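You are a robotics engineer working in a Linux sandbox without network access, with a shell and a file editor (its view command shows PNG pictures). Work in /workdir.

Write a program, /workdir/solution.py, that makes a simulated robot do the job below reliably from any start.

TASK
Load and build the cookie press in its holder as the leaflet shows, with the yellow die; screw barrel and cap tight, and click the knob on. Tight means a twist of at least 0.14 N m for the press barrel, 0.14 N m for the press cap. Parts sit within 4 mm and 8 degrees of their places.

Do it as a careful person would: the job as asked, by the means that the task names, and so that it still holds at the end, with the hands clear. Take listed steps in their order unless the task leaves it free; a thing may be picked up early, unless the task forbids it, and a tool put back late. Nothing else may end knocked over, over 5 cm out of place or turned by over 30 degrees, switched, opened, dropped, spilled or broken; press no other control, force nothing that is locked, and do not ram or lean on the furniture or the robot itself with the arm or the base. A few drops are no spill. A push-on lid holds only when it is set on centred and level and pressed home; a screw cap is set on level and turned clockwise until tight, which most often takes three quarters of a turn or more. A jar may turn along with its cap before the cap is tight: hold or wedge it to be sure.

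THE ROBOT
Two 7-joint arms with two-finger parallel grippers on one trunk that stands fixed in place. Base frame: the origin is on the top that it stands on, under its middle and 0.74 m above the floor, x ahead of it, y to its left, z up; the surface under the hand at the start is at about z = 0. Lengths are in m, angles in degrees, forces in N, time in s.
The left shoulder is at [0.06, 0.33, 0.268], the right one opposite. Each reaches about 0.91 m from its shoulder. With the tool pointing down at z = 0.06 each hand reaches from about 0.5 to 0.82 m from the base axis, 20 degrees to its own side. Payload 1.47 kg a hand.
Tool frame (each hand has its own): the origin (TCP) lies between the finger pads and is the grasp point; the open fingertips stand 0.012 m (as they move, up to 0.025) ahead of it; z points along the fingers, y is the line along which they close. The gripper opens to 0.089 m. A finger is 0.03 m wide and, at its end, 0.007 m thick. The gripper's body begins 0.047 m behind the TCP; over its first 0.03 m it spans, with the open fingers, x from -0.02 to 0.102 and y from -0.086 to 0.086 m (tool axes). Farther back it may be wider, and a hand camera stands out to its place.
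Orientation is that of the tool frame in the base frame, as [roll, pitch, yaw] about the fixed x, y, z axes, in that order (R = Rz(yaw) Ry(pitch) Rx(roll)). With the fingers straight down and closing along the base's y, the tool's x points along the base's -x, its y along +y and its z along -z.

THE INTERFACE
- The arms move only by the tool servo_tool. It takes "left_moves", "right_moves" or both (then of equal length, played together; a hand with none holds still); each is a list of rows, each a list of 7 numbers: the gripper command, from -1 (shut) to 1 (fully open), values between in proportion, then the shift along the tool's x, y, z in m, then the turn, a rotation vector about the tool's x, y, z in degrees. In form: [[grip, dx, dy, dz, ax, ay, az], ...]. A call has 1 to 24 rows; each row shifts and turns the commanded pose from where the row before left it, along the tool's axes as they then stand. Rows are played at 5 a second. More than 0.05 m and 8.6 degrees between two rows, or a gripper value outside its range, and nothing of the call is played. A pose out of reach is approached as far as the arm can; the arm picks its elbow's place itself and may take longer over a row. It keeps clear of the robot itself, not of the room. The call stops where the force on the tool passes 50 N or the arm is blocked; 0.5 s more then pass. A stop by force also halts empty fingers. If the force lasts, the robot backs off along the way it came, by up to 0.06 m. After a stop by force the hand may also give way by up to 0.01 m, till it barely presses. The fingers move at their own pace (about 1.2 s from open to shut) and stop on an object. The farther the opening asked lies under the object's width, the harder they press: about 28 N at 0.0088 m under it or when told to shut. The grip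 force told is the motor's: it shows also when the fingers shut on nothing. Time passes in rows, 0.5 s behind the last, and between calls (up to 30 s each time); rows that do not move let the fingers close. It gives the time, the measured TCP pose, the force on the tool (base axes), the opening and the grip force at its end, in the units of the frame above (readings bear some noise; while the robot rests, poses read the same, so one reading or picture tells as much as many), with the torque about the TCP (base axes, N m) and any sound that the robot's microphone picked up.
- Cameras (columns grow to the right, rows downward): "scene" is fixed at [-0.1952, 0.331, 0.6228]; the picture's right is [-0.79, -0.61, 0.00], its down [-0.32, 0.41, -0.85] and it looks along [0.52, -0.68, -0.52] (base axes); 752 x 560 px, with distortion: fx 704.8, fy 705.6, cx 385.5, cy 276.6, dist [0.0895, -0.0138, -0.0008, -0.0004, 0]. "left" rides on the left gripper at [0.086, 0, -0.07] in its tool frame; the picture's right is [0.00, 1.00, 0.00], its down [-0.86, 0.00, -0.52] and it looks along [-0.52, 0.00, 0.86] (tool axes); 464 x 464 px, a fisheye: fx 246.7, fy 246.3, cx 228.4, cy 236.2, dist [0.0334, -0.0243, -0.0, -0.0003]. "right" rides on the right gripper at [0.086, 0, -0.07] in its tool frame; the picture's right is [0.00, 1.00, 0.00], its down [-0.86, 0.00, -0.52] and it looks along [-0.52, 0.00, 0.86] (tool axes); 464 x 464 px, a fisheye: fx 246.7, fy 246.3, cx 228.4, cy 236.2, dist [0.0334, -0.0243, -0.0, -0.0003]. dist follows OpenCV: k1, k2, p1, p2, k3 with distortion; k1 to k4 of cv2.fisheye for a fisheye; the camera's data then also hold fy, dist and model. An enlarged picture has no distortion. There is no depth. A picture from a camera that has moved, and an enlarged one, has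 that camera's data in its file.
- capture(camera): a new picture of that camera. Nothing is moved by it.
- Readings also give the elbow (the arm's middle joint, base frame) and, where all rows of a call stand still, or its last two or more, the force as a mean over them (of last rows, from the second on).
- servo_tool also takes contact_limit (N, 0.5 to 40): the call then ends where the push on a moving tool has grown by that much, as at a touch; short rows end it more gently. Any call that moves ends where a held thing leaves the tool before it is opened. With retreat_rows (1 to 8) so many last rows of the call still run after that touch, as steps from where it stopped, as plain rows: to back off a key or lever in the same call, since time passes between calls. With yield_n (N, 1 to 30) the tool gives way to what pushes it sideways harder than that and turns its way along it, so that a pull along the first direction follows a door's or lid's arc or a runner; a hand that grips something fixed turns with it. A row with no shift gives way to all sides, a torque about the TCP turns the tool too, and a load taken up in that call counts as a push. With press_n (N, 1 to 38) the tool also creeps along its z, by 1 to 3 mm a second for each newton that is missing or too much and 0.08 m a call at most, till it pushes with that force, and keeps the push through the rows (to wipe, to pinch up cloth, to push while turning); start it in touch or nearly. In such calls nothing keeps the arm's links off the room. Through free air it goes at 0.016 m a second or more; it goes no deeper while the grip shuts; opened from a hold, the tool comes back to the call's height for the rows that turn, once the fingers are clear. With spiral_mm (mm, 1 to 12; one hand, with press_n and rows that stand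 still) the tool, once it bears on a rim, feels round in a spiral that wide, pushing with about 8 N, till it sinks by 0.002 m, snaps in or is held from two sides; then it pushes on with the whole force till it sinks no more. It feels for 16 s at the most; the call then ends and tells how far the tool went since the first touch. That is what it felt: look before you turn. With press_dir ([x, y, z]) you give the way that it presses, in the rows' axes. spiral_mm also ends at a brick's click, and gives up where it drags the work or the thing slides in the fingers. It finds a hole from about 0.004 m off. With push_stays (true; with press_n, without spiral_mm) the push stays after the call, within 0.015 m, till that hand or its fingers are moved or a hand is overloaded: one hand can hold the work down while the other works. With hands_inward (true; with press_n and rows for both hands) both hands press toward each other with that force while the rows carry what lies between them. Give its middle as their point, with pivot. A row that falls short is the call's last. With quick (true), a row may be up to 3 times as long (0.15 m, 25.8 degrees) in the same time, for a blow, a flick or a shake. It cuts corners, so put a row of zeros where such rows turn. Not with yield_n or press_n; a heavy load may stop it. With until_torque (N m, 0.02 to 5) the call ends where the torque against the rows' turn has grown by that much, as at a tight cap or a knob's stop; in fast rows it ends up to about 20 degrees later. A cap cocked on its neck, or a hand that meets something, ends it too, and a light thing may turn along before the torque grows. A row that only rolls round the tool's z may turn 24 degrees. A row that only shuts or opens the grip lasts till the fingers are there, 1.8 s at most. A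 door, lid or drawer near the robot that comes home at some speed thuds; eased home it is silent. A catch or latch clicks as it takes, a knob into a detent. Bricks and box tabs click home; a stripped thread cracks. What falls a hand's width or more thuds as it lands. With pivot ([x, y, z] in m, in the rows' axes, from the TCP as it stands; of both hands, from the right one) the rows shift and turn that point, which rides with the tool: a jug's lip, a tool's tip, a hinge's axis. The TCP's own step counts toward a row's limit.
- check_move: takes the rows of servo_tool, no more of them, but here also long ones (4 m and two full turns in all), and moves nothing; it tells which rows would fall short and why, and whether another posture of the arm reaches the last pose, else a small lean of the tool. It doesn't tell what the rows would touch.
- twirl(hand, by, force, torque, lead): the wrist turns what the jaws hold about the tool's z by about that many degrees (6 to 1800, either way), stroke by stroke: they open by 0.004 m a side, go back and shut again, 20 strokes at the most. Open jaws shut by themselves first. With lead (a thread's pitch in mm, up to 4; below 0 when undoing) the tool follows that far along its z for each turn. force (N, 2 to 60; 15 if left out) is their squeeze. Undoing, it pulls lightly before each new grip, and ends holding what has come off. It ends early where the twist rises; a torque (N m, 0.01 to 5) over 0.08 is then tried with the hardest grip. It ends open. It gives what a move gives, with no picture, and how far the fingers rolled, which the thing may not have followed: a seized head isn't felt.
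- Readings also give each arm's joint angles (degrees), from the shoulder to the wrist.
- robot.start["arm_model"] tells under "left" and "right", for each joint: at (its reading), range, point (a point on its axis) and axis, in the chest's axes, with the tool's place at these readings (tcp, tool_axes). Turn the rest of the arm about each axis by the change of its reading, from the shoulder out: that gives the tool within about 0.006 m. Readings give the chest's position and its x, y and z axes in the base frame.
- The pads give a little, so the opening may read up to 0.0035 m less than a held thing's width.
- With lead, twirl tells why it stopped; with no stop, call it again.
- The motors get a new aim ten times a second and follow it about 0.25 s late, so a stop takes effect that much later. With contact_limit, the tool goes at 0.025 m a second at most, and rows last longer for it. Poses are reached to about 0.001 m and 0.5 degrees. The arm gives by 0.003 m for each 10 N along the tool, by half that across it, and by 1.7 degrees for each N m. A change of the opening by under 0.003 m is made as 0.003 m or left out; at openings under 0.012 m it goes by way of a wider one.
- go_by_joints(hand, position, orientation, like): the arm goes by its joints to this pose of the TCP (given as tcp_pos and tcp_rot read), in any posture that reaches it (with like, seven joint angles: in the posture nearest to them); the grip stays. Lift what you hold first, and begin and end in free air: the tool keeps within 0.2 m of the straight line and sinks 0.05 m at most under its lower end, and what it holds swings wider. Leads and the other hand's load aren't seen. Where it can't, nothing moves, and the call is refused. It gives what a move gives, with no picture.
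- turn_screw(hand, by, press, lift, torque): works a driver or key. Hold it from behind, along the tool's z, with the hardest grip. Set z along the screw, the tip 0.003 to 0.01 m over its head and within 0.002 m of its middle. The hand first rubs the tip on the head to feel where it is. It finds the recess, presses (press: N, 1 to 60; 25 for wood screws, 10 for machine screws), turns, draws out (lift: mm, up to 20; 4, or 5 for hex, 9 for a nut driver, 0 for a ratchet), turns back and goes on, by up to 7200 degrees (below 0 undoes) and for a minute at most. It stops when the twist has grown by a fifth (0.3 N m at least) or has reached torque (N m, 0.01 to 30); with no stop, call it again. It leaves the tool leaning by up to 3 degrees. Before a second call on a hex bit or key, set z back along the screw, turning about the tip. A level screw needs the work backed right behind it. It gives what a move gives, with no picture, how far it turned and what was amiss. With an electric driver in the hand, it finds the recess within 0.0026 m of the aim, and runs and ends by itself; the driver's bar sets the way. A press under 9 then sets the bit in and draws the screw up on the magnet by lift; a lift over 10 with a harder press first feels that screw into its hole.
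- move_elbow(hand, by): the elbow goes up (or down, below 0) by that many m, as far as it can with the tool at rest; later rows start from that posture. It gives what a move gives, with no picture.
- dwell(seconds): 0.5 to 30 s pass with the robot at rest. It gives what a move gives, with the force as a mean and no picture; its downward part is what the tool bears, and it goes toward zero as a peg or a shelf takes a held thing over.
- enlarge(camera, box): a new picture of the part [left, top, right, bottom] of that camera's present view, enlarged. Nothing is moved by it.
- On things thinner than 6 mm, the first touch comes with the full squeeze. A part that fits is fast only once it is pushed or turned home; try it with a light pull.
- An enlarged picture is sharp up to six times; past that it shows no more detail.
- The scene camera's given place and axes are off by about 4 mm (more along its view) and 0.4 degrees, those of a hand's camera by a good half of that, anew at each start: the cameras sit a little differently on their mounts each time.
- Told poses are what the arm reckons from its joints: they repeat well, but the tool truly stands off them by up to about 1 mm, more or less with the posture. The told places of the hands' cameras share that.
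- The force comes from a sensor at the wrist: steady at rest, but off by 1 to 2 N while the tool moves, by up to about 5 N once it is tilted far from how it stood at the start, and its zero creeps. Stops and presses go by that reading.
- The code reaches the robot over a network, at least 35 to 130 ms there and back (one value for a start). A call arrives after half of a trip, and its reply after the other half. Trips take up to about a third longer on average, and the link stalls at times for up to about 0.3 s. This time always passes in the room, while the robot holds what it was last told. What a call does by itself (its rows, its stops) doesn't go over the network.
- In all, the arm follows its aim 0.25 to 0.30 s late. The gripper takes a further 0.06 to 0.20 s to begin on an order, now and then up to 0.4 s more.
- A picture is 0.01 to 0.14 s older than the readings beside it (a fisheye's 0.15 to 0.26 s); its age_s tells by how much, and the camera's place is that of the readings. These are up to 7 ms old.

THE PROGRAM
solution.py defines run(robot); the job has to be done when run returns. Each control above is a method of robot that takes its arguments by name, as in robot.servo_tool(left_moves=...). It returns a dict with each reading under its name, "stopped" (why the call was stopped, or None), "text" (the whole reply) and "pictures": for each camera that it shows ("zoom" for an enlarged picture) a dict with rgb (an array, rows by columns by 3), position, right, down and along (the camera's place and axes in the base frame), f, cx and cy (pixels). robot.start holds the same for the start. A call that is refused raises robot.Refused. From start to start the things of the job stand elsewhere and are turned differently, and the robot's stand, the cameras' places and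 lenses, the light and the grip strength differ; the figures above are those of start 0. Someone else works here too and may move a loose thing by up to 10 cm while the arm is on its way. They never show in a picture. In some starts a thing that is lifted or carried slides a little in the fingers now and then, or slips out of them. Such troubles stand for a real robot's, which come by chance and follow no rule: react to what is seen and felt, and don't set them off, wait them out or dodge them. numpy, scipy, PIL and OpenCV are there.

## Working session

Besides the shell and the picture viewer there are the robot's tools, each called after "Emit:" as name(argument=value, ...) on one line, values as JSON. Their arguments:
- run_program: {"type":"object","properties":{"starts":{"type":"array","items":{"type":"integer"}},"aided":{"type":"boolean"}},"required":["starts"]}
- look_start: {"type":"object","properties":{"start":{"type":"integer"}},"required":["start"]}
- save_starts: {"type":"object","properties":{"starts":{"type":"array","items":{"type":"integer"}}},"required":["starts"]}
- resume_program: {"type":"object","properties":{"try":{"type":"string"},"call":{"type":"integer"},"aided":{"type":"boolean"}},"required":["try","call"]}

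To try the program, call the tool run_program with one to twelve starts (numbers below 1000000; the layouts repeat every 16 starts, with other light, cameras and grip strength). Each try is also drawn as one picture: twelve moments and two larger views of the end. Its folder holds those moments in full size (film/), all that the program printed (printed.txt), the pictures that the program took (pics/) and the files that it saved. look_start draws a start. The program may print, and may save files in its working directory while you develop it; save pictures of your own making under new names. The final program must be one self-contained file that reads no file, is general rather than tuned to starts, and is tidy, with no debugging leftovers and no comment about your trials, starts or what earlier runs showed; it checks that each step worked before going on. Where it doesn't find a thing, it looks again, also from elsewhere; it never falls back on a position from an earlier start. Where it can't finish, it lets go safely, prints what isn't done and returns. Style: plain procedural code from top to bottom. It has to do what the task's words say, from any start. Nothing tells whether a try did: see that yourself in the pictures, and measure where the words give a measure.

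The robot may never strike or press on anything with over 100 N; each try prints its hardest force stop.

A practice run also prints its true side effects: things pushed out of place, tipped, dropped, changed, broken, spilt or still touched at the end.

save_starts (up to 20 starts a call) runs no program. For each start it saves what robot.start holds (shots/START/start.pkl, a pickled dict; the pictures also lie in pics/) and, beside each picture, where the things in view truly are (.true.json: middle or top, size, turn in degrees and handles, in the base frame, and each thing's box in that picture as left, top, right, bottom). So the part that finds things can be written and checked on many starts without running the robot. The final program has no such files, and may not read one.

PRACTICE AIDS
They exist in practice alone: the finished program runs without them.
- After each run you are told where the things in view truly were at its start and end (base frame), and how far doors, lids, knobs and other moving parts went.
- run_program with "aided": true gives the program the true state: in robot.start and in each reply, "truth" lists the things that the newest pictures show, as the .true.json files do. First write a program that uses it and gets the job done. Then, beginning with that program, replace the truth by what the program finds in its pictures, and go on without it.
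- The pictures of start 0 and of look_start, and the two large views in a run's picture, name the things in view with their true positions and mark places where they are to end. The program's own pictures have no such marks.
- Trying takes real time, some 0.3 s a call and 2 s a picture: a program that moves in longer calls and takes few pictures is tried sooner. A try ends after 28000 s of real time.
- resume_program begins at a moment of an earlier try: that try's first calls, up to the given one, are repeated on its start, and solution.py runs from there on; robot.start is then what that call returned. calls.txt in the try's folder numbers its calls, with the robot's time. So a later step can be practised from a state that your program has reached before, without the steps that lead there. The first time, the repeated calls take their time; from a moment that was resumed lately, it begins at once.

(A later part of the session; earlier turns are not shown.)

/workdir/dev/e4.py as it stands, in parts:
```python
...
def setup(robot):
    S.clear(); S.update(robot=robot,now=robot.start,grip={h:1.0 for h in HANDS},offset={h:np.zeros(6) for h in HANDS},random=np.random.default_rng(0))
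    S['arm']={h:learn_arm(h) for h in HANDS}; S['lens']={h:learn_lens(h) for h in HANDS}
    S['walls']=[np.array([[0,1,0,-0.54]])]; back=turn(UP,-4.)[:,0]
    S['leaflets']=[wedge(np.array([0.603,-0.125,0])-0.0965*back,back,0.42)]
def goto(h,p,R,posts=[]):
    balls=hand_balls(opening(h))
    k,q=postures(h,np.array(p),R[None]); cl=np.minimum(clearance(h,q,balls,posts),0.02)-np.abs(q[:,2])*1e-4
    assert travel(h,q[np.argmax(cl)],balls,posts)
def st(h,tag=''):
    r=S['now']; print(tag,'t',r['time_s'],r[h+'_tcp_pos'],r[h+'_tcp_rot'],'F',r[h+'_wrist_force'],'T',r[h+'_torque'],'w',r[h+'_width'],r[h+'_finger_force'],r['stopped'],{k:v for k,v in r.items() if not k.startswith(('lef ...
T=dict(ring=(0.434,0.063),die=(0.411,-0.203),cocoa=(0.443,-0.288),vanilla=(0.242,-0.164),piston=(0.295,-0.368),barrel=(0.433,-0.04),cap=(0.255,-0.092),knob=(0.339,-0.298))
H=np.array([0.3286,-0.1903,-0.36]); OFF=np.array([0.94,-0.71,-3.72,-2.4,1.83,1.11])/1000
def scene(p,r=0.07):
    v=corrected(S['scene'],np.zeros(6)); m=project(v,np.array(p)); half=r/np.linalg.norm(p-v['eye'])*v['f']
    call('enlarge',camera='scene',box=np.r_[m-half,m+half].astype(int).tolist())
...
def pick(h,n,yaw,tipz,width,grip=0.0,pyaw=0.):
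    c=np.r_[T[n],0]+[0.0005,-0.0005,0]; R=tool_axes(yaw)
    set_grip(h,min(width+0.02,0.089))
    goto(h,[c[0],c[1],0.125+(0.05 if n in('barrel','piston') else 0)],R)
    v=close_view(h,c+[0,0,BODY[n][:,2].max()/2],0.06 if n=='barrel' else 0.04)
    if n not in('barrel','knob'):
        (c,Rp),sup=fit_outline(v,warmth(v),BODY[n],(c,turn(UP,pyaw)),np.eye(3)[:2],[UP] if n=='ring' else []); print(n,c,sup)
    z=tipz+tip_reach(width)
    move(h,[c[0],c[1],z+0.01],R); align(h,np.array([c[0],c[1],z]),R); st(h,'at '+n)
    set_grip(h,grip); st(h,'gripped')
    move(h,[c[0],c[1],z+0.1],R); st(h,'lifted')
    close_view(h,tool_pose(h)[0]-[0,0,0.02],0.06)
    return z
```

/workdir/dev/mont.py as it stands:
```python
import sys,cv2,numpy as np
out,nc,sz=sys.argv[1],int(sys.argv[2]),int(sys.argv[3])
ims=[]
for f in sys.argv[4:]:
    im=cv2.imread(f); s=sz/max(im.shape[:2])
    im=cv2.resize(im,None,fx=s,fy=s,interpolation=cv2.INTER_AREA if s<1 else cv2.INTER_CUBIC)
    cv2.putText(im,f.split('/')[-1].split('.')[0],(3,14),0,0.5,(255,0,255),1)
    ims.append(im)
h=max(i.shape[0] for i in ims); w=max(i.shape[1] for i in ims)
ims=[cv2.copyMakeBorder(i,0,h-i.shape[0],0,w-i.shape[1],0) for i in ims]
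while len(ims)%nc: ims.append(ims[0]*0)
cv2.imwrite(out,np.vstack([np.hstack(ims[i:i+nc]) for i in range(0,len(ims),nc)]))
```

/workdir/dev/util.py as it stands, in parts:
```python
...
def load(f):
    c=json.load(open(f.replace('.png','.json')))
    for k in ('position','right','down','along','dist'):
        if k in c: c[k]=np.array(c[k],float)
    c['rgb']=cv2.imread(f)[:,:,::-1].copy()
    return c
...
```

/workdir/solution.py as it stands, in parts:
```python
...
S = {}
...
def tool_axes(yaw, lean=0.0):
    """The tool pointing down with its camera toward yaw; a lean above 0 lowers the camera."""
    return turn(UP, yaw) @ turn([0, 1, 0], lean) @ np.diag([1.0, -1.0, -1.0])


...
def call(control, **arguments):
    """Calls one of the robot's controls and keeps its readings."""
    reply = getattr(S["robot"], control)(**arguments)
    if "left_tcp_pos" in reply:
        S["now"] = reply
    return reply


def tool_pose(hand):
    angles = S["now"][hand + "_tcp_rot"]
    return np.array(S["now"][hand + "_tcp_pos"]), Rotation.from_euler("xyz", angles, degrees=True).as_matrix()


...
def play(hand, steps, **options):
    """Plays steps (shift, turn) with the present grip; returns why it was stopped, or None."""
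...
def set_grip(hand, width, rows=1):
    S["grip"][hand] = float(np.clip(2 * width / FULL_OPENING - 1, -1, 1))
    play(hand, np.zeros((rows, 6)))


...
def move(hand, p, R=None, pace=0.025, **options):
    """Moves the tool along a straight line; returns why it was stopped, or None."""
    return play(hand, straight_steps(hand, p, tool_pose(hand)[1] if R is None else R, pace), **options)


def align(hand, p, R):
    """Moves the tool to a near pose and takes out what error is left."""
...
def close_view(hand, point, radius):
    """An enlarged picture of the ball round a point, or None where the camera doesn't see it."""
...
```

View /workdir/v/a.png

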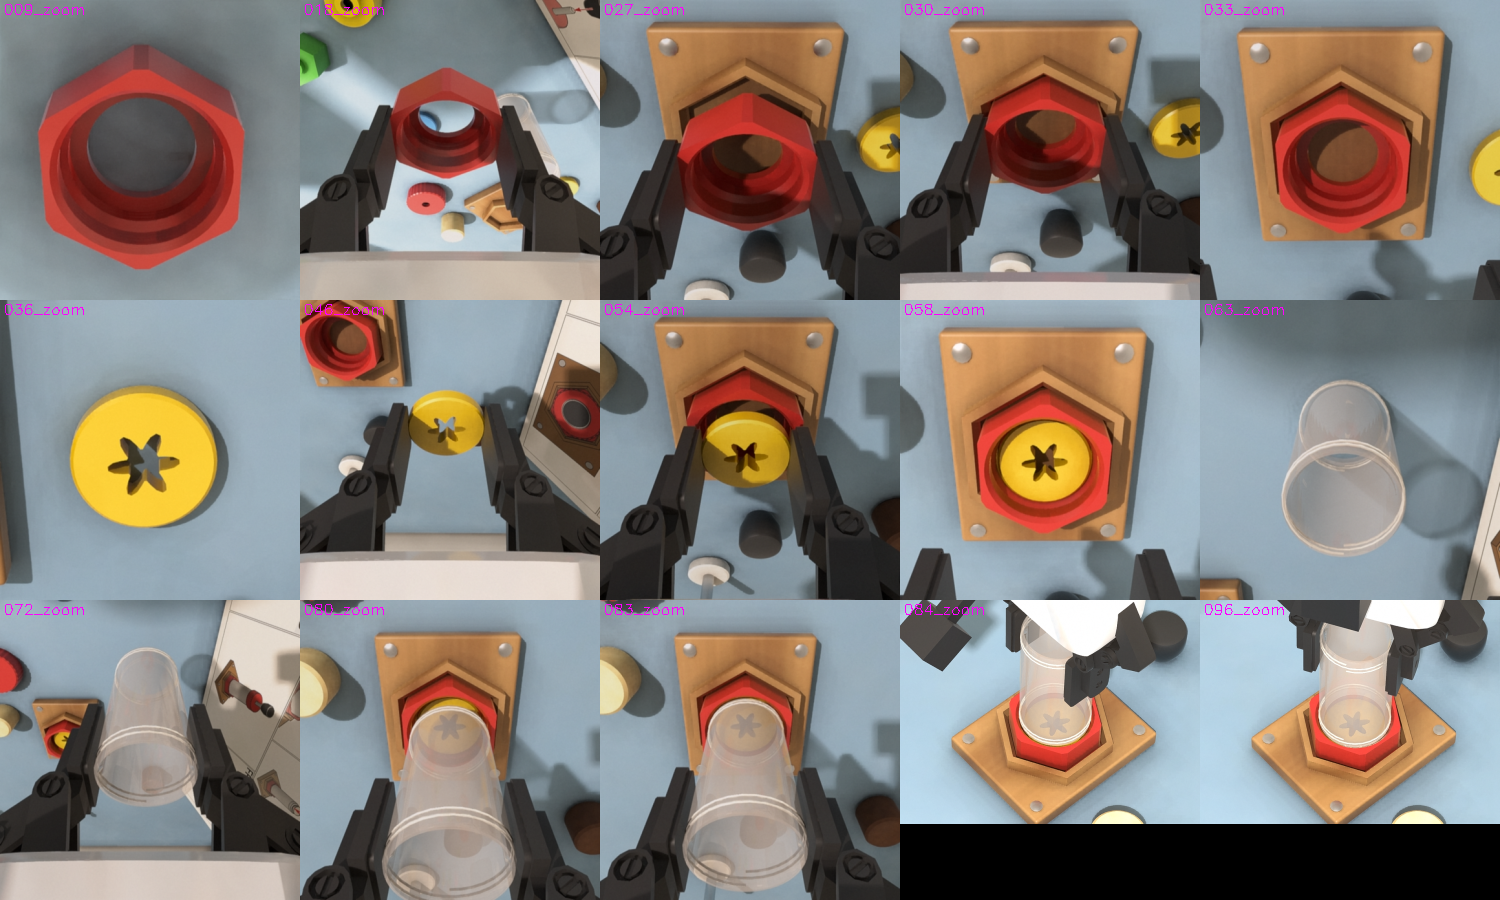

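```bash
cd /workdir; cat > dev/e5.py <<'EOF'
def resume(robot):
    s0=pickle.load(open('/workdir/shots/9/start.pkl','rb')); now=robot.start
    print([k for k in now if not k.startswith(('left','right'))])
    robot.start=s0; setup(robot); S['now']=now; S['offset']['right']=OFF; S['scene']=dict(s0['pictures']['scene'],model=None)
def run(robot):
    resume(robot); h='right'; S['grip'][h]=-1
    call('dwell',seconds=0.5); st(h)
    for stroke in range(5):
        set_grip(h,0.054)
        play(h,[[0,0,0,0,0,-20]]*10); p,R=tool_pose(h); st(h,'back')
        set_grip(h,0.0); st(h,'shut')
        for i in range(5):
            r=play(h,[[0,0,0,0,0,10]]*4,press_n=5,until_torque=0.25); st(h,'turn %d'%i)
            if r: break
        if r: break
    call('dwell',seconds=1); st(h)
    scene(np.r_[H[:2],0.05])
EOF
cat src/[a-e]_*.py dev/e4.py dev/e5.py > solution.py
```

```text
(no output)
```

Emit:
resume_program(try="008_start9", call=82)

```text
start 9: the program ran to its end; ended at 122 s after 27 calls; force stops 0; side effects: cp barrel is still touched; picture: runs/009_start9/film.png
truly, at the start (base frame, m): press ring middle [0.434, 0.063, 0.011], turned -131.0 degrees; press die middle [0.411, -0.203, 0.004], turned 7.0 degrees; cocoa dough middle [0.443, -0.288, 0.014], turned 126.0 degrees; vanilla dough middle [0.242, -0.164, 0.014], turned 93.0 degrees; press piston middle [0.295, -0.368, 0.035], turned -111.0 degrees; press barrel middle [0.433, -0.04, 0.044], turned -90.0 degrees; press cap middle [0.255, -0.092, 0.008], turned -177.0 degrees; press knob middle [0.339, -0.298, 0.012], turned -153.0 degrees; leaflet middle [0.603, -0.125, 0.133], turned -94.0 degrees; press die middle [0.343, 0.01, 0.004], turned -90.0 degrees; round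 mould cup middle [0.408, 0.145, 0.015], turned -90.0 degrees; press die middle [0.258, 0.01, 0.004], turned -90.0 degrees; hexagon mould cup middle [0.328, 0.145, 0.015], turned -106.0 degrees; mould button middle [0.438, 0.23, 0.008], turned -90.0 degrees; square mould cup middle [0.248, 0.153, 0.015], turned -98.0 degrees; mould button middle [0.243, 0.212, 0.008], turned -90.0 degrees
truly, at the end (base frame, m): press ring middle [0.328, -0.19, 0.023], turned -87.0 degrees; press die middle [0.328, -0.19, 0.02], turned 8.0 degrees; cocoa dough middle [0.443, -0.288, 0.014], turned 126.0 degrees; vanilla dough middle [0.242, -0.164, 0.014], turned 93.0 degrees; press piston middle [0.295, -0.368, 0.035], turned -111.0 degrees; press barrel middle [0.329, -0.19, 0.069], turned -86.0 degrees; press cap middle [0.255, -0.092, 0.008], turned -177.0 degrees; press knob middle [0.339, -0.298, 0.012], turned -153.0 degrees; press die middle [0.343, 0.01, 0.004], turned -90.0 degrees; press die middle [0.258, 0.01, 0.004], turned -90.0 degrees; leaflet middle [0.603, -0.125, 0.133], turned -94.0 degrees; leaflet middle [0.622, 0.34, 0.133], turned -90.0 degrees; mould button middle [0.438, 0.23, 0.008], turned -90.0 degrees; hexagon mould cup middle [0.328, 0.145, 0.015], turned -106.0 degrees; mould button middle [0.243, 0.27, 0.008], turned -90.0 degrees; round mould cup middle [0.408, 0.145, 0.015], turned -90.0 degrees
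0.3, 5.2] T [-0.14, 0.0, 0.03] w 0.0452 27.3 None {}
turn 1 t 91.2 [0.3285, -0.1905, 0.1061] [-179.7, 0.3, 59.6] F [-2.6, -0.4, 5.6] T [-0.14, 0.0, 0.04] w 0.0452 27.5 None {}
turn 2 t 92.7 [0.328, -0.1899, 0.1057] [-180.0, 0.2, 19.8] F [-3.4, 0.8, 5.1] T [-0.04, 0.19, 0.06] w 0.0452 27.6 None {}
turn 3 t 94.1 [0.3282, -0.1897, 0.1054] [179.9, 0.2, -19.9] F [-2.1, 1.3, 3.1] T [-0.03, 0.08, 0.03] w 0.0452 27.0 None {}
turn 4 t 95.5 [0.3287, -0.1897, 0.1052] [179.6, 0.0, -60.3] F [-1.2, 0.8, 3.1] T [-0.11, 0.05, 0.01] w 0.0452 27.8 None {}
back t 99.3 [0.3284, -0.1899, 0.1038] [-179.9, 0.1, 140.1] F [-0.3, 0.6, 0.5] T [-0.11, -0.05, 0.01] w 0.054 0.0 None {}
shut t 101.2 [0.3285, -0.1898, 0.1042] [180.0, 0.1, 140.1] F [-0.6, 0.4, 0.4] T [-0.11, -0.09, 0.0] w 0.0452 27.1 None {}
turn 0 t 102.6 [0.3289, -0.19, 0.1039] [-179.7, 0.0, 99.8] F [-2.3, -0.6, 5.6] T [-0.14, 0.07, 0.04] w 0.0452 27.9 None {}
turn 1 t 104.0 [0.329, -0.1901, 0.1036] [-179.7, 0.3, 60.0] F [-2.4, -0.5, 5.4] T [-0.15, 0.04, 0.04] w 0.0452 27.6 None {}
turn 2 t 105.4 [0.3287, -0.1901, 0.1034] [-179.9, 0.4, 19.8] F [-2.6, 0.0, 6.1] T [-0.19, 0.05, 0.04] w 0.0452 27.7 None {}
turn 3 t 106.9 [0.3284, -0.1901, 0.1029] [179.8, 0.2, -20.4] F [-2.4, 1.7, 4.3] T [-0.01, 0.16, 0.04] w 0.0452 27.3 None {}
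turn 4 t 108.3 [0.3285, -0.1899, 0.1026] [179.7, 0.1, -60.1] F [-1.4, 0.8, 3.7] T [-0.15, -0.02, 0.04] w 0.0452 27.6 None {}
back t 112.0 [0.3287, -0.19, 0.1011] [-179.8, 0.2, 140.3] F [-0.1, 0.8, 0.3] T [-0.14, -0.03, 0.0] w 0.054 0.0 None {}
shut t 113.4 [0.3292, -0.1901, 0.1011] [-179.8, -0.1, 140.1] F [0.3, -0.2, 1.0] T [-0.13, -0.05, 0.01] w 0.0452 27.1 None {}
turn 0 t 115.0 [0.3286, -0.1907, 0.1008] [-179.8, 0.0, 100.0] F [-1.8, 0.1, 3.6] T [-0.13, 0.0, 0.03] w 0.0452 26.5 None {}
turn 1 t 116.4 [0.3284, -0.1905, 0.1005] [-179.7, 0.2, 59.8] F [-1.5, 0.1, 3.4] T [-0.17, -0.02, 0.03] w 0.0452 26.7 None {}
turn 2 t 117.9 [0.3283, -0.1902, 0.1001] [-179.8, 0.3, 19.8] F [-1.3, -0.3, 3.6] T [-0.14, -0.01, 0.04] w 0.0452 27.0 None {}
turn 3 t 119.2 [0.3283, -0.1897, 0.0998] [179.9, 0.3, -19.9] F [-2.2, 0.9, 4.0] T [-0.03, 0.14, 0.19] w 0.0452 26.9 None {}
turn 4 t 120.7 [0.3286, -0.19, 0.0989] [179.7, 0.1, -47.4] F [-0.6, 1.3, 0.8] T [-0.07, -0.08, -0.03] w 0.0452 27.2 stopped in row 4 (right hand): the torque grew by the amount asked; the commanded pose is now the measured one {}
 t 122.2 [0.3287, -0.1899, 0.0989] [179.7, 0.1, -47.3] F [-0.6, 1.2, 0.5] T [-0.07, -0.06, -0.02] w 0.0452 27.2 None {}
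```

```bash
cd /workdir; head -3 runs/009_start9/printed.txt | cut -c1-600; tail -n 8 runs/009_start9/calls.txt; cat > dev/e5.py <<'EOF'
def resume(robot):
    s0=pickle.load(open('/workdir/shots/9/start.pkl','rb')); now=robot.start
    robot.start=s0; setup(robot); S['now']=now; S['offset']['right']=OFF; S['scene']=dict(s0['pictures']['scene'],model=None)
def sh(h,tag=''):
    r=S['now']; print(tag,'yaw',r[h+'_tcp_rot'][2],'z',r[h+'_tcp_pos'][2],'Fz',r[h+'_wrist_force'][2],'Tz',r[h+'_torque'][2],r['stopped'] or '',{k:v for k,v in r.items() if not k.startswith(('left','right','chest','time','text','stopped','pictures','truth','hardest','stops so','arm_model'))} or '')
def run(robot):
    resume(robot); h='right'; S['grip'][h]=-1
    for i in range(4):
        play(h,[[0,0,0,0,0,3]]); sh(h)
    set_grip(h,0.054); sh(h,'open'); play(h,[[0,0,0,0,0,-20]]*9); set_grip(h,0); sh(h,'shut')
    for i in range(30):
        play(h,[[0,0,0,0,0,3 if i<8 else 6]]); sh(h)
    call('dwell',seconds=1); st(h)
EOF
cat src/[a-e]_*.py dev/e4.py dev/e5.py > solution.py
```

```text
['stopped', 'text', 'time_s', 'chest position', 'chest axes', 'pictures', 'arm_model']
 t 82.6 [0.3286, -0.1902, 0.1085] [179.7, 0.1, -60.0] F [-1.4, 0.2, 3.7] T [-0.04, 0.02, 0.03] w 0.0452 27.0 None {}
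back t 86.5 [0.3286, -0.19, 0.1066] [-179.9, 0.2, 140.3] F [-0.3, 0.7, 0.5] T [-0.11, -0.05, 0.01] w 0.054 0.0 None {}
102 113.4 s servo_tool
103 115.0 s servo_tool
104 116.4 s servo_tool
105 117.9 s servo_tool
106 119.2 s servo_tool
107 120.7 s servo_tool
108 122.2 s dwell
109 122.3 s enlarge
```

Emit:
resume_program(try="009_start9", call=108)

```text
start 9: the program ran to its end; ended at 156 s after 38 calls; force stops 0; side effects: cp barrel is still touched; picture: runs/010_start9/film.png
truly, at the start (base frame, m): press ring middle [0.434, 0.063, 0.011], turned -131.0 degrees; press die middle [0.411, -0.203, 0.004], turned 7.0 degrees; cocoa dough middle [0.443, -0.288, 0.014], turned 126.0 degrees; vanilla dough middle [0.242, -0.164, 0.014], turned 93.0 degrees; press piston middle [0.295, -0.368, 0.035], turned -111.0 degrees; press barrel middle [0.433, -0.04, 0.044], turned -90.0 degrees; press cap middle [0.255, -0.092, 0.008], turned -177.0 degrees; press knob middle [0.339, -0.298, 0.012], turned -153.0 degrees; leaflet middle [0.603, -0.125, 0.133], turned -94.0 degrees; press die middle [0.343, 0.01, 0.004], turned -90.0 degrees; round mould cup middle [0.408, 0.145, 0.015], turned -90.0 degrees; press die middle [0.258, 0.01, 0.004], turned -90.0 degrees; hexagon mould cup middle [0.328, 0.145, 0.015], turned -106.0 degrees; mould button middle [0.438, 0.23, 0.008], turned -90.0 degrees; square mould cup middle [0.248, 0.153, 0.015], turned -98.0 degrees; mould button middle [0.243, 0.212, 0.008], turned -90.0 degrees
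truly, at the end (base frame, m): press ring middle [0.328, -0.19, 0.024], turned -93.0 degrees; press die middle [0.328, -0.19, 0.021], turned 3.0 degrees; cocoa dough middle [0.443, -0.288, 0.014], turned 126.0 degrees; vanilla dough middle [0.242, -0.164, 0.014], turned 93.0 degrees; press piston middle [0.295, -0.368, 0.035], turned -111.0 degrees; press barrel middle [0.327, -0.189, 0.07], turned -93.0 degrees; press cap middle [0.255, -0.092, 0.008], turned -177.0 degrees; press knob middle [0.339, -0.298, 0.012], turned -153.0 degrees; press die middle [0.343, 0.01, 0.004], turned -90.0 degrees; press die middle [0.258, 0.01, 0.004], turned -90.0 degrees; leaflet middle [0.603, -0.125, 0.133], turned -94.0 degrees; leaflet middle [0.622, 0.34, 0.133], turned -90.0 degrees; mould button middle [0.438, 0.23, 0.008], turned -90.0 degrees; mould spring middle [0.243, 0.33, 0.01], turned -90.0 degrees; hexagon mould cup middle [0.328, 0.145, 0.015], turned -106.0 degrees; mould button middle [0.243, 0.27, 0.008], turned -90.0 degrees
 yaw -50.3 z 0.099 Fz 0.4 Tz 0.01  
 yaw -53.3 z 0.099 Fz 0.9 Tz 0.16  
 yaw -55.8 z 0.099 Fz 0.4 Tz 0.39  
 yaw -58.9 z 0.099 Fz 1.4 Tz 0.31  
open yaw -59.4 z 0.0991 Fz 0.3 Tz 0.01  
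shut yaw 120.5 z 0.0992 Fz 0.4 Tz 0.02  
 yaw 118.4 z 0.0991 Fz 0.7 Tz 0.48  
 yaw 115.5 z 0.0995 Fz 0.9 Tz 0.61  
 yaw 112.8 z 0.0993 Fz 0.8 Tz 0.59  
 yaw 109.4 z 0.0993 Fz 0.1 Tz 0.51  
 yaw 106.4 z 0.0993 Fz 0.3 Tz 0.45  
 yaw 103.2 z 0.0993 Fz 1.3 Tz 0.36  
 yaw 100.3 z 0.0994 Fz 0.1 Tz 0.36  
 yaw 97.5 z 0.0994 Fz 0.7 Tz 0.5  
 yaw 91.5 z 0.0994 Fz 0.5 Tz 0.51  
 yaw 85.2 z 0.0993 Fz 0.2 Tz 0.4  
 yaw 79.2 z 0.0993 Fz 0.9 Tz 0.29  
 yaw 73.7 z 0.0993 Fz 0.3 Tz 0.68  
 yaw 67.5 z 0.0993 Fz 0.7 Tz 0.44  
 yaw 60.8 z 0.0993 Fz 0.5 Tz 0.28  
 yaw 55.7 z 0.0993 Fz 0.0 Tz 0.63  
 yaw 49.5 z 0.0994 Fz 0.2 Tz 0.51  
 yaw 43.1 z 0.0994 Fz 0.5 Tz 0.36  
 yaw 37.5 z 0.0995 Fz 0.4 Tz 0.51  
 yaw 31.6 z 0.0993 Fz 1.4 Tz 0.52  
 yaw 25.4 z 0.0992 Fz 0.5 Tz 0.4  
 yaw 19.3 z 0.0992 Fz 0.5 Tz 0.32  
 yaw 13.9 z 0.0994 Fz 0.1 Tz 0.8  
 yaw 7.1 z 0.0993 Fz 0.6 Tz 0.45  
 yaw 1.0 z 0.0993 Fz 0.2 Tz 0.3  
 yaw -4.2 z 0.0996 Fz 0.4 Tz 0.62  
 yaw -10.6 z 0.0996 Fz 0.7 Tz 0.52  
 yaw -16.8 z 0.0996 Fz 0.5 Tz 0.36  
 yaw -22.8 z 0.0996 Fz 0.6 Tz 0.51  
 yaw -28.8 z 0.0998 Fz 1.6 Tz 0.46  
 yaw -34.9 z 0.0995 Fz 3.2 Tz 0.37  
 t 156.2 [0.3292, -0.1905, 0.0995] [179.8, 0.1, -34.9] F [1.1, -1.4, 3.1] T [-0.15, 0.02, 0.36] w 0.0452 27.2 None {}
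```

```bash
cd /workdir; cat $(ls -d runs/* | tail -1)/printed.txt | head -20
```

```text
 yaw -50.3 z 0.099 Fz 0.4 Tz 0.01  
 yaw -53.3 z 0.099 Fz 0.9 Tz 0.16  
 yaw -55.8 z 0.099 Fz 0.4 Tz 0.39  
 yaw -58.9 z 0.099 Fz 1.4 Tz 0.31  
open yaw -59.4 z 0.0991 Fz 0.3 Tz 0.01  
shut yaw 120.5 z 0.0992 Fz 0.4 Tz 0.02  
 yaw 118.4 z 0.0991 Fz 0.7 Tz 0.48  
 yaw 115.5 z 0.0995 Fz 0.9 Tz 0.61  
 yaw 112.8 z 0.0993 Fz 0.8 Tz 0.59  
 yaw 109.4 z 0.0993 Fz 0.1 Tz 0.51  
 yaw 106.4 z 0.0993 Fz 0.3 Tz 0.45  
 yaw 103.2 z 0.0993 Fz 1.3 Tz 0.36  
 yaw 100.3 z 0.0994 Fz 0.1 Tz 0.36  
 yaw 97.5 z 0.0994 Fz 0.7 Tz 0.5  
 yaw 91.5 z 0.0994 Fz 0.5 Tz 0.51  
 yaw 85.2 z 0.0993 Fz 0.2 Tz 0.4  
 yaw 79.2 z 0.0993 Fz 0.9 Tz 0.29  
 yaw 73.7 z 0.0993 Fz 0.3 Tz 0.68  
 yaw 67.5 z 0.0993 Fz 0.7 Tz 0.44  
 yaw 60.8 z 0.0993 Fz 0.5 Tz 0.28  
```

```bash
cd /workdir; cat >> dev/e4.py <<'EOF'
def resume(robot):
    s0=pickle.load(open('/workdir/shots/9/start.pkl','rb')); now=robot.start
    robot.start=s0; setup(robot); S['now']=now; S['offset']['right']=OFF; S['scene']=dict(s0['pictures']['scene'],model=None)
def sh(h,tag=''):
    r=S['now']; print(tag,r[h+'_tcp_pos'],'yaw',r[h+'_tcp_rot'][2],'F',r[h+'_wrist_force'],'Tz',r[h+'_torque'][2],'w',r[h+'_width'],r[h+'_finger_force'],(r['stopped'] or '')[:70],{k:v for k,v in r.items() if not k.startswith(('left','right','chest','time','text','stopped','pictures','truth','hardest','stops so','arm_model'))} or '')
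st=sh
EOF
sed -i 's/move(h,\[c\[0\],c\[1\],z+0.1\],R)/move(h,[c[0],c[1],z+0.17],R)/' dev/e4.py
cat > dev/e5.py <<'EOF'
def run(robot):
    resume(robot); h='right'; S['grip'][h]=-1
    set_grip(h,0.06); move(h,np.r_[H[:2],0.2]); R=tool_axes(90); goto(h,np.r_[H[:2],0.2],R); close_view(h,np.r_[H[:2],0.08],0.07)
    def over(z,z1,lim):
        goto(h,[H[0],H[1],z+0.17],R); move(h,np.r_[H[:2],z+z1+0.004],R); align(h,np.r_[H[:2],z+z1+0.004],R); sh(h,'over'); close_view(h,np.r_[H[:2],z1],0.05)
    for n,g in (('cocoa',0.0),('vanilla',0.031)):
        z=pick(h,n,90,0.019,0.035,g)
        over(z,0.113,3)
        move(h,np.r_[H[:2],z+0.113-0.019+0.002],R,pace=0.003,contact_limit=3); sh(h,'down')
        set_grip(h,0.05); sh(h,'open'); move(h,np.r_[H[:2],0.2],R); close_view(h,np.r_[H[:2],0.08],0.07)
    z=pick(h,'piston',90,0.05,0.009)
    over(z,0.113,3)
    move(h,np.r_[H[:2],z+0.07],R,pace=0.003,contact_limit=3); sh(h,'down')
    set_grip(h,0.03); sh(h,'open'); move(h,np.r_[H[:2],0.22],R); close_view(h,np.r_[H[:2],0.12],0.05);scene(np.r_[H[:2],0.08],0.09)
    z=pick(h,'cap',90,0.002,0.054)
    over(z,0.15,3)
    move(h,np.r_[H[:2],z+0.1],R,pace=0.003,contact_limit=4); sh(h,'down'); close_view(h,np.r_[H[:2],0.12],0.05);scene(np.r_[H[:2],0.08],0.09)
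    for stroke in range(6):
        for i in range(4):
            r=play(h,[[0,0,0,0,0,10]]*4,press_n=4,until_torque=0.2); sh(h,'turn %d'%i)
            if r or S['now'][h+'_torque'][2]>0.15: break
        if r or S['now'][h+'_torque'][2]>0.15: break
        set_grip(h,0.064); play(h,[[0,0,0,0,0,-20]]*8); set_grip(h,0.0); sh(h,'shut')
    for i in range(8):
        play(h,[[0,0,0,0,0,2]]); sh(h)
        if S['now'][h+'_torque'][2]>0.3: break
    set_grip(h,0.07); move(h,np.r_[H[:2],0.22]); goto(h,np.r_[H[:2],0.22],R); close_view(h,np.r_[H[:2],0.12],0.05);scene(np.r_[H[:2],0.08],0.09)
    z=pick(h,'knob',90,0.005,0.031)
    over(z,0.15,3)
    move(h,np.r_[H[:2],z+0.13],R,pace=0.002,contact_limit=3); sh(h,'down'); close_view(h,np.r_[H[:2],0.15],0.05);scene(np.r_[H[:2],0.08],0.09)
    for f in (5,10,15,20,25,30):
        play(h,np.zeros((3,6)),press_n=f); sh(h,'press %d'%f)
    set_grip(h,0.05); move(h,np.r_[H[:2],0.24]); close_view(h,np.r_[H[:2],0.12],0.06);scene(np.r_[H[:2],0.08],0.09)
EOF
cat src/[a-e]_*.py dev/e4.py dev/e5.py > solution.py
```

```text
(no output)
```

Emit:
resume_program(try="010_start9", call=112)

```text
start 9: the program ran to its end; ended at 303 s after 160 calls; force stops 1, the hardest at 57 N; side effects: cp cocoa broken; cp vanilla broken; picture: runs/011_start9/film.png
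truly, at the start (base frame, m): press ring middle [0.434, 0.063, 0.011], turned -131.0 degrees; press die middle [0.411, -0.203, 0.004], turned 7.0 degrees; cocoa dough middle [0.443, -0.288, 0.014], turned 126.0 degrees; vanilla dough middle [0.242, -0.164, 0.014], turned 93.0 degrees; press piston middle [0.295, -0.368, 0.035], turned -111.0 degrees; press barrel middle [0.433, -0.04, 0.044], turned -90.0 degrees; press cap middle [0.255, -0.092, 0.008], turned -177.0 degrees; press knob middle [0.339, -0.298, 0.012], turned -153.0 degrees; leaflet middle [0.603, -0.125, 0.133], turned -94.0 degrees; press die middle [0.343, 0.01, 0.004], turned -90.0 degrees; round mould cup middle [0.408, 0.145, 0.015], turned -90.0 degrees; press die middle [0.258, 0.01, 0.004], turned -90.0 degrees; hexagon mould cup middle [0.328, 0.145, 0.015], turned -106.0 degrees; mould button middle [0.438, 0.23, 0.008], turned -90.0 degrees; square mould cup middle [0.248, 0.153, 0.015], turned -98.0 degrees; mould button middle [0.243, 0.212, 0.008], turned -90.0 degrees
truly, at the end (base frame, m): press ring middle [0.328, -0.19, 0.023], turned -90.0 degrees; press die middle [0.329, -0.19, 0.02], turned 4.0 degrees; cocoa dough middle [0.329, -0.19, 0.029], turned 126.0 degrees; vanilla dough middle [0.329, -0.191, 0.049], turned 89.0 degrees; press piston middle [0.328, -0.19, 0.093], turned -110.0 degrees; press barrel middle [0.328, -0.19, 0.069], turned -90.0 degrees; press cap middle [0.328, -0.19, 0.111], turned -177.0 degrees; press knob middle [0.351, -0.298, 0.012], turned -151.0 degrees; press die middle [0.343, 0.01, 0.004], turned -90.0 degrees; press die middle [0.258, 0.01, 0.004], turned -90.0 degrees; leaflet middle [0.603, -0.125, 0.133], turned -94.0 degrees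; leaflet middle [0.622, 0.34, 0.133], turned -90.0 degrees; mould button middle [0.438, 0.23, 0.008], turned -90.0 degrees; mould spring middle [0.243, 0.33, 0.01], turned -90.0 degrees; mould button middle [0.243, 0.27, 0.008], turned -90.0 degrees; round mould cup middle [0.408, 0.145, 0.015], turned -90.0 degrees
, -0.1906, 0.1283] yaw 90.0 F [0.1, 0.5, 0.4] Tz 0.0 w 0.054 26.9  
turn 0 [0.3283, -0.1902, 0.128] yaw 49.9 F [-2.7, 1.4, 4.1] Tz 0.03 w 0.054 27.6  
turn 1 [0.3283, -0.1898, 0.1278] yaw 10.2 F [-2.0, 1.0, 3.7] Tz 0.03 w 0.054 27.2  
turn 2 [0.3283, -0.1898, 0.1274] yaw -30.0 F [-1.8, 1.5, 2.8] Tz 0.02 w 0.054 27.2  
turn 3 [0.3285, -0.1903, 0.1269] yaw -69.7 F [-1.8, 1.7, 3.7] Tz 0.03 w 0.054 27.1  
shut [0.3283, -0.1911, 0.1253] yaw 90.0 F [-0.2, 0.4, 0.6] Tz 0.02 w 0.054 27.1  
turn 0 [0.3281, -0.1907, 0.1251] yaw 50.1 F [-1.1, 0.3, 3.1] Tz 0.03 w 0.054 27.1  
turn 1 [0.3279, -0.1901, 0.1249] yaw 10.2 F [-2.1, 1.5, 3.2] Tz 0.04 w 0.054 27.1  
turn 2 [0.3281, -0.1902, 0.1246] yaw -30.0 F [-3.5, 1.4, 4.9] Tz 0.04 w 0.054 27.0  
turn 3 [0.3276, -0.1903, 0.1244] yaw -69.9 F [-1.5, 1.5, 1.4] Tz 0.02 w 0.054 26.5  
shut [0.3283, -0.1905, 0.1244] yaw 90.2 F [-0.5, 0.8, 0.5] Tz 0.02 w 0.054 27.1  
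turn 0 [0.3282, -0.1903, 0.1241] yaw 50.0 F [-1.3, 0.8, 3.7] Tz 0.03 w 0.054 26.5  
turn 1 [0.3279, -0.1904, 0.1236] yaw 13.0 F [-0.4, 0.5, 0.4] Tz -0.01 w 0.054 27.3 stopped in row 4 (right hand): the torque grew by the amount asked; th 
 [0.328, -0.1901, 0.1236] yaw 11.1 F [-0.4, 1.1, 0.7] Tz 0.06 w 0.054 26.6  
 [0.3279, -0.19, 0.1236] yaw 9.5 F [0.0, 0.5, 1.0] Tz 0.25 w 0.054 27.1  
 [0.3279, -0.1899, 0.1236] yaw 7.7 F [0.1, 0.7, 0.7] Tz 0.25 w 0.054 27.4  
 [0.328, -0.1899, 0.1235] yaw 6.7 F [-1.6, 1.7, 1.2] Tz 0.95 w 0.054 27.0  
at knob [0.3472, -0.298, 0.0484] yaw 89.2 F [-0.4, 0.2, 0.0] Tz 0.0 w 0.0512 0.0 stopped in row 1 (right hand): the force on the tool passed its limit  
gripped [0.3484, -0.2978, 0.049] yaw 89.1 F [-0.1, 1.0, 1.1] Tz -0.01 w 0.0 22.8  
lifted [0.3388, -0.2979, 0.2] yaw 90.1 F [-0.4, 0.8, 0.3] Tz 0.0 w 0.0 22.3  
over [0.3283, -0.1898, 0.1839] yaw 90.0 F [-0.1, 0.8, 0.6] Tz 0.01 w 0.0 22.7  
down [0.3288, -0.1898, 0.1717] yaw 90.0 F [-0.3, 0.9, 1.8] Tz 0.01 w 0.0 22.6 stopped in row 9 (right hand): the force on the tool changed by as muc 
press 5 [0.3279, -0.1897, 0.1698] yaw 90.0 F [0.0, 0.5, 2.2] Tz 0.02 w 0.0 22.8  
press 10 [0.3287, -0.1899, 0.1654] yaw 90.0 F [-0.3, 0.7, 4.6] Tz 0.02 w 0.0 22.5  
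press 15 [0.3295, -0.1889, 0.1608] yaw 90.0 F [-0.5, 0.0, 8.3] Tz 0.01 w 0.0 22.8  
press 20 [0.3293, -0.1889, 0.1545] yaw 90.0 F [-1.0, 0.4, 11.5] Tz 0.01 w 0.0 22.6  
press 25 [0.3297, -0.1887, 0.1476] yaw 90.0 F [-3.0, -1.4, 15.6] Tz 0.01 w 0.0 22.3  
press 30 [0.3305, -0.1886, 0.1436] yaw 90.0 F [-6.3, -2.4, 26.4] Tz 0.01 w 0.0 22.8
```

```bash
cd /workdir; d=$(ls -d runs/* | tail -1); cat $d/printed.txt | head -56;  python3 dev/mont.py v/a.png 6 260 $(ls $d/pics/*zoom*.png)
```

```text
cocoa [ 0.4434 -0.2893  0.    ] 0.9833333333333333
at cocoa [0.443, -0.2895, 0.0431] yaw 89.9 F [0.2, 0.4, 0.4] Tz 0.0 w 0.0548 0.0  
gripped [0.4433, -0.2889, 0.0442] yaw 89.9 F [-0.5, 0.8, 2.9] Tz 0.0 w 0.016 27.2  
lifted [0.4417, -0.29, 0.2126] yaw 89.9 F [-0.2, 0.8, -0.1] Tz 0.01 w 0.0127 28.0  
over [0.3284, -0.1906, 0.1609] yaw 90.3 F [0.0, 0.7, -0.1] Tz 0.0 w 0.0127 27.8  
down [0.3283, -0.1903, 0.1389] yaw 89.7 F [0.1, 0.6, 0.0] Tz 0.01 w 0.0127 27.5  
open [0.3282, -0.1903, 0.1389] yaw 89.7 F [0.1, 0.6, 0.3] Tz 0.01 w 0.05 0.1  
vanilla [ 0.2418 -0.1646  0.    ] 1.0
at vanilla [0.2419, -0.1647, 0.0435] yaw 90.2 F [0.3, -0.1, 0.5] Tz 0.01 w 0.0548 0.1  
gripped [0.2418, -0.1646, 0.0436] yaw 90.3 F [0.1, 0.7, 1.0] Tz 0.01 w 0.0315 1.9  
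lifted [0.2416, -0.1642, 0.2125] yaw 89.9 F [0.1, 0.6, 0.2] Tz 0.0 w 0.0315 2.0  
over [0.3282, -0.1909, 0.1596] yaw 89.9 F [0.1, 0.3, 0.1] Tz 0.0 w 0.0315 1.8  
down [0.3293, -0.1901, 0.1397] yaw 90.4 F [-0.2, 0.7, 0.4] Tz 0.0 w 0.0315 1.9  
open [0.3292, -0.1901, 0.1397] yaw 90.4 F [-0.3, 0.6, 0.7] Tz -0.01 w 0.0495 0.1  
piston [ 0.2955 -0.3691  0.    ] 0.875
at piston [0.2958, -0.3695, 0.0753] yaw 89.9 F [-0.3, 0.6, 0.6] Tz 0.02 w 0.0285 0.1  
gripped [0.2948, -0.3688, 0.0753] yaw 89.9 F [-0.2, 0.8, 0.4] Tz 0.02 w 0.01 27.8  
lifted [0.2953, -0.3691, 0.2445] yaw 90.4 F [-0.1, -0.1, 0.1] Tz 0.01 w 0.01 27.5  
over [0.3288, -0.1904, 0.192] yaw 90.0 F [-0.1, 0.5, 0.0] Tz 0.0 w 0.01 28.0  
down [0.3286, -0.1901, 0.1545] yaw 90.0 F [0.0, 0.2, 0.8] Tz 0.01 w 0.01 28.1 stopped in row 15 (right hand): the force on the tool changed by as mu 
open [0.3286, -0.1901, 0.1545] yaw 90.0 F [0.1, 0.2, 0.7] Tz 0.01 w 0.03 0.0  
cap [ 0.2555 -0.0919  0.    ] 0.925
at cap [0.256, -0.0917, 0.0233] yaw 90.0 F [0.2, 0.7, 0.1] Tz 0.01 w 0.074 0.1  
gripped [0.2561, -0.0916, 0.0233] yaw 90.0 F [0.2, 0.8, 0.4] Tz 0.0 w 0.054 27.3  
lifted [0.2549, -0.0924, 0.1946] yaw 90.0 F [0.3, 0.5, 0.0] Tz 0.01 w 0.054 27.3  
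over [0.3281, -0.1905, 0.1783] yaw 90.0 F [-0.1, 0.6, 0.1] Tz 0.0 w 0.054 28.2  
down [0.3282, -0.1901, 0.1322] yaw 90.0 F [-0.3, 1.4, 0.8] Tz 0.02 w 0.054 27.6 stopped in row 18 (right hand): the force on the tool changed by as mu 
turn 0 [0.3287, -0.1899, 0.1318] yaw 50.0 F [-0.4, 1.3, 3.0] Tz 0.04 w 0.054 27.8  
turn 1 [0.329, -0.1905, 0.1315] yaw 9.9 F [0.3, 1.3, 3.1] Tz 0.02 w 0.054 27.1  
turn 2 [0.3293, -0.1906, 0.1311] yaw -30.0 F [-1.6, 1.5, 5.8] Tz 0.03 w 0.054 27.3  
turn 3 [0.3287, -0.1907, 0.1311] yaw -70.1 F [0.1, 1.8, 1.0] Tz 0.03 w 0.054 27.7  
shut [0.3282, -0.1907, 0.1312] yaw 90.2 F [-0.2, 0.6, 0.4] Tz 0.0 w 0.054 27.4  
turn 0 [0.3281, -0.1904, 0.1308] yaw 50.0 F [-0.9, 0.6, 2.9] Tz 0.04 w 0.054 27.1  
turn 1 [0.3283, -0.1904, 0.1306] yaw 10.0 F [-1.9, 1.8, 4.5] Tz 0.04 w 0.054 27.0  
turn 2 [0.3284, -0.1904, 0.1302] yaw -29.9 F [-2.4, 2.3, 3.7] Tz 0.03 w 0.054 26.8  
turn 3 [0.3286, -0.1906, 0.1299] yaw -70.0 F [-2.1, 1.3, 4.1] Tz 0.03 w 0.054 26.7  
shut [0.3282, -0.1906, 0.1283] yaw 90.0 F [0.1, 0.5, 0.4] Tz 0.0 w 0.054 26.9  
turn 0 [0.3283, -0.1902, 0.128] yaw 49.9 F [-2.7, 1.4, 4.1] Tz 0.03 w 0.054 27.6  
turn 1 [0.3283, -0.1898, 0.1278] yaw 10.2 F [-2.0, 1.0, 3.7] Tz 0.03 w 0.054 27.2  
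turn 2 [0.3283, -0.1898, 0.1274] yaw -30.0 F [-1.8, 1.5, 2.8] Tz 0.02 w 0.054 27.2  
turn 3 [0.3285, -0.1903, 0.1269] yaw -69.7 F [-1.8, 1.7, 3.7] Tz 0.03 w 0.054 27.1  
shut [0.3283, -0.1911, 0.1253] yaw 90.0 F [-0.2, 0.4, 0.6] Tz 0.02 w 0.054 27.1  
turn 0 [0.3281, -0.1907, 0.1251] yaw 50.1 F [-1.1, 0.3, 3.1] Tz 0.03 w 0.054 27.1  
turn 1 [0.3279, -0.1901, 0.1249] yaw 10.2 F [-2.1, 1.5, 3.2] Tz 0.04 w 0.054 27.1  
turn 2 [0.3281, -0.1902, 0.1246] yaw -30.0 F [-3.5, 1.4, 4.9] Tz 0.04 w 0.054 27.0  
turn 3 [0.3276, -0.1903, 0.1244] yaw -69.9 F [-1.5, 1.5, 1.4] Tz 0.02 w 0.054 26.5  
shut [0.3283, -0.1905, 0.1244] yaw 90.2 F [-0.5, 0.8, 0.5] Tz 0.02 w 0.054 27.1  
turn 0 [0.3282, -0.1903, 0.1241] yaw 50.0 F [-1.3, 0.8, 3.7] Tz 0.03 w 0.054 26.5  
turn 1 [0.3279, -0.1904, 0.1236] yaw 13.0 F [-0.4, 0.5, 0.4] Tz -0.01 w 0.054 27.3 stopped in row 4 (right hand): the torque grew by the amount asked; th 
 [0.328, -0.1901, 0.1236] yaw 11.1 F [-0.4, 1.1, 0.7] Tz 0.06 w 0.054 26.6  
 [0.3279, -0.19, 0.1236] yaw 9.5 F [0.0, 0.5, 1.0] Tz 0.25 w 0.054 27.1  
 [0.3279, -0.1899, 0.1236] yaw 7.7 F [0.1, 0.7, 0.7] Tz 0.25 w 0.054 27.4  
 [0.328, -0.1899, 0.1235] yaw 6.7 F [-1.6, 1.7, 1.2] Tz 0.95 w 0.054 27.0  
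at knob [0.3472, -0.298, 0.0484] yaw 89.2 F [-0.4, 0.2, 0.0] Tz 0.0 w 0.0512 0.0 stopped in row 1 (right hand): the force on the tool passed its limit  
gripped [0.3484, -0.2978, 0.049] yaw 89.1 F [-0.1, 1.0, 1.1] Tz -0.01 w 0.0 22.8  
lifted [0.3388, -0.2979, 0.2] yaw 90.1 F [-0.4, 0.8, 0.3] Tz 0.0 w 0.0 22.3  
```

View /workdir/v/a.png

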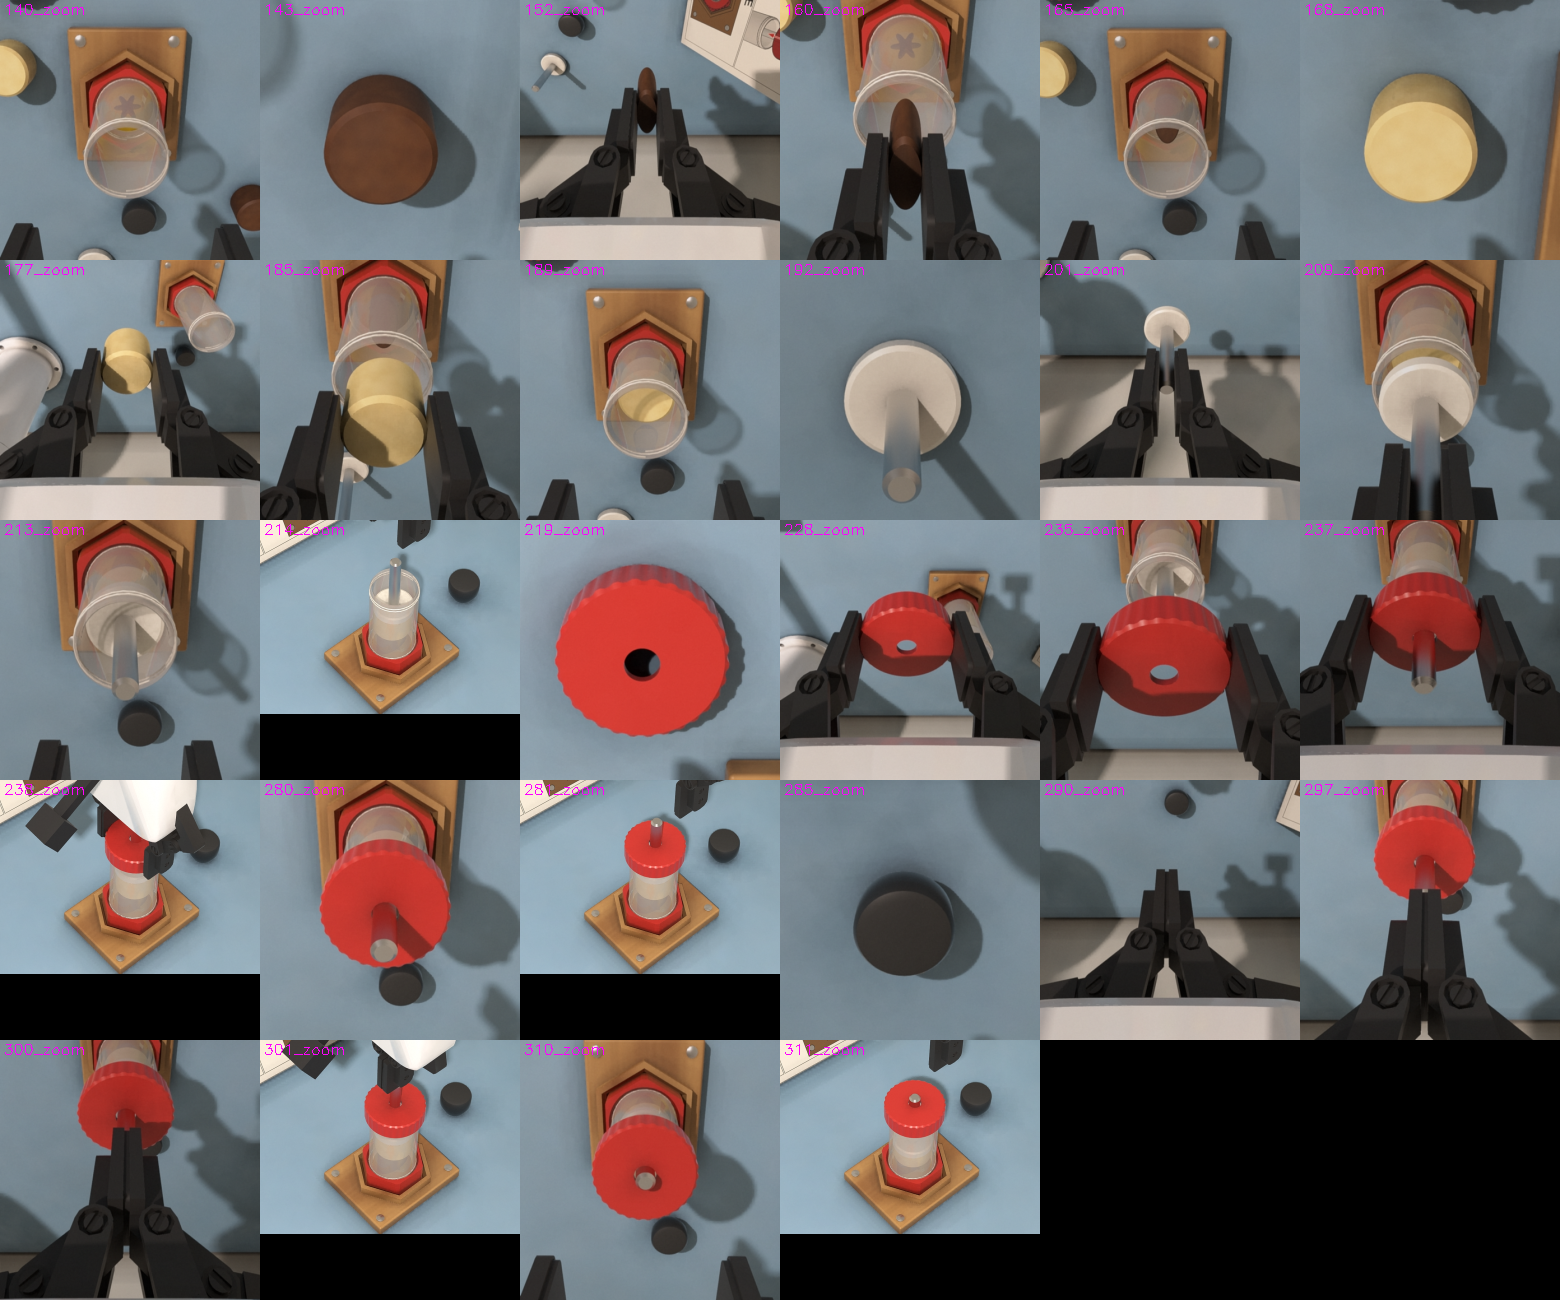

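```bash
cd /workdir; python3 - <<'EOF'
s=open('dev/e5.py').read()
s=s.replace("(('cocoa',0.0),('vanilla',0.031))","(('cocoa',0.030),('vanilla',0.030))")
s=s.replace("z=pick(h,'knob',90,0.005,0.031)","move(h,np.r_[H[:2],0.25]);goto(h,np.r_[T['knob'],0.25],tool_axes(-30)); z=pick(h,'knob',-30,0.005,0.031)")
a=s.index("    for f in (5,10"); b=s.index("    set_grip(h,0.05); move(h,np.r_[H[:2],0.24])")
s=s[:a]+"""    for i in range(24):
        play(h,[[0,0,0.001,0,0,0]]); sh(h,'press %d'%i)
        if 'click' in S['now']['text'] or S['now'][h+'_wrist_force'][2]>18: print(S['now']['text'][-300:]); break
"""+s[b:]
s=s.replace("for i in range(4):\n            r=play(h,[[0,0,0,0,0,10]]*4,press_n=4,until_torque=0.2); sh(h,'turn %d'%i)","for i in range(1):\n            r=play(h,[[0,0,0,0,0,10]]*16,press_n=4,until_torque=0.12); sh(h,'turn %d'%i)")
open('dev/e5.py','w').write(s)
EOF
cat src/[a-e]_*.py dev/e4.py dev/e5.py > solution.py
```

```text
(no output)
```

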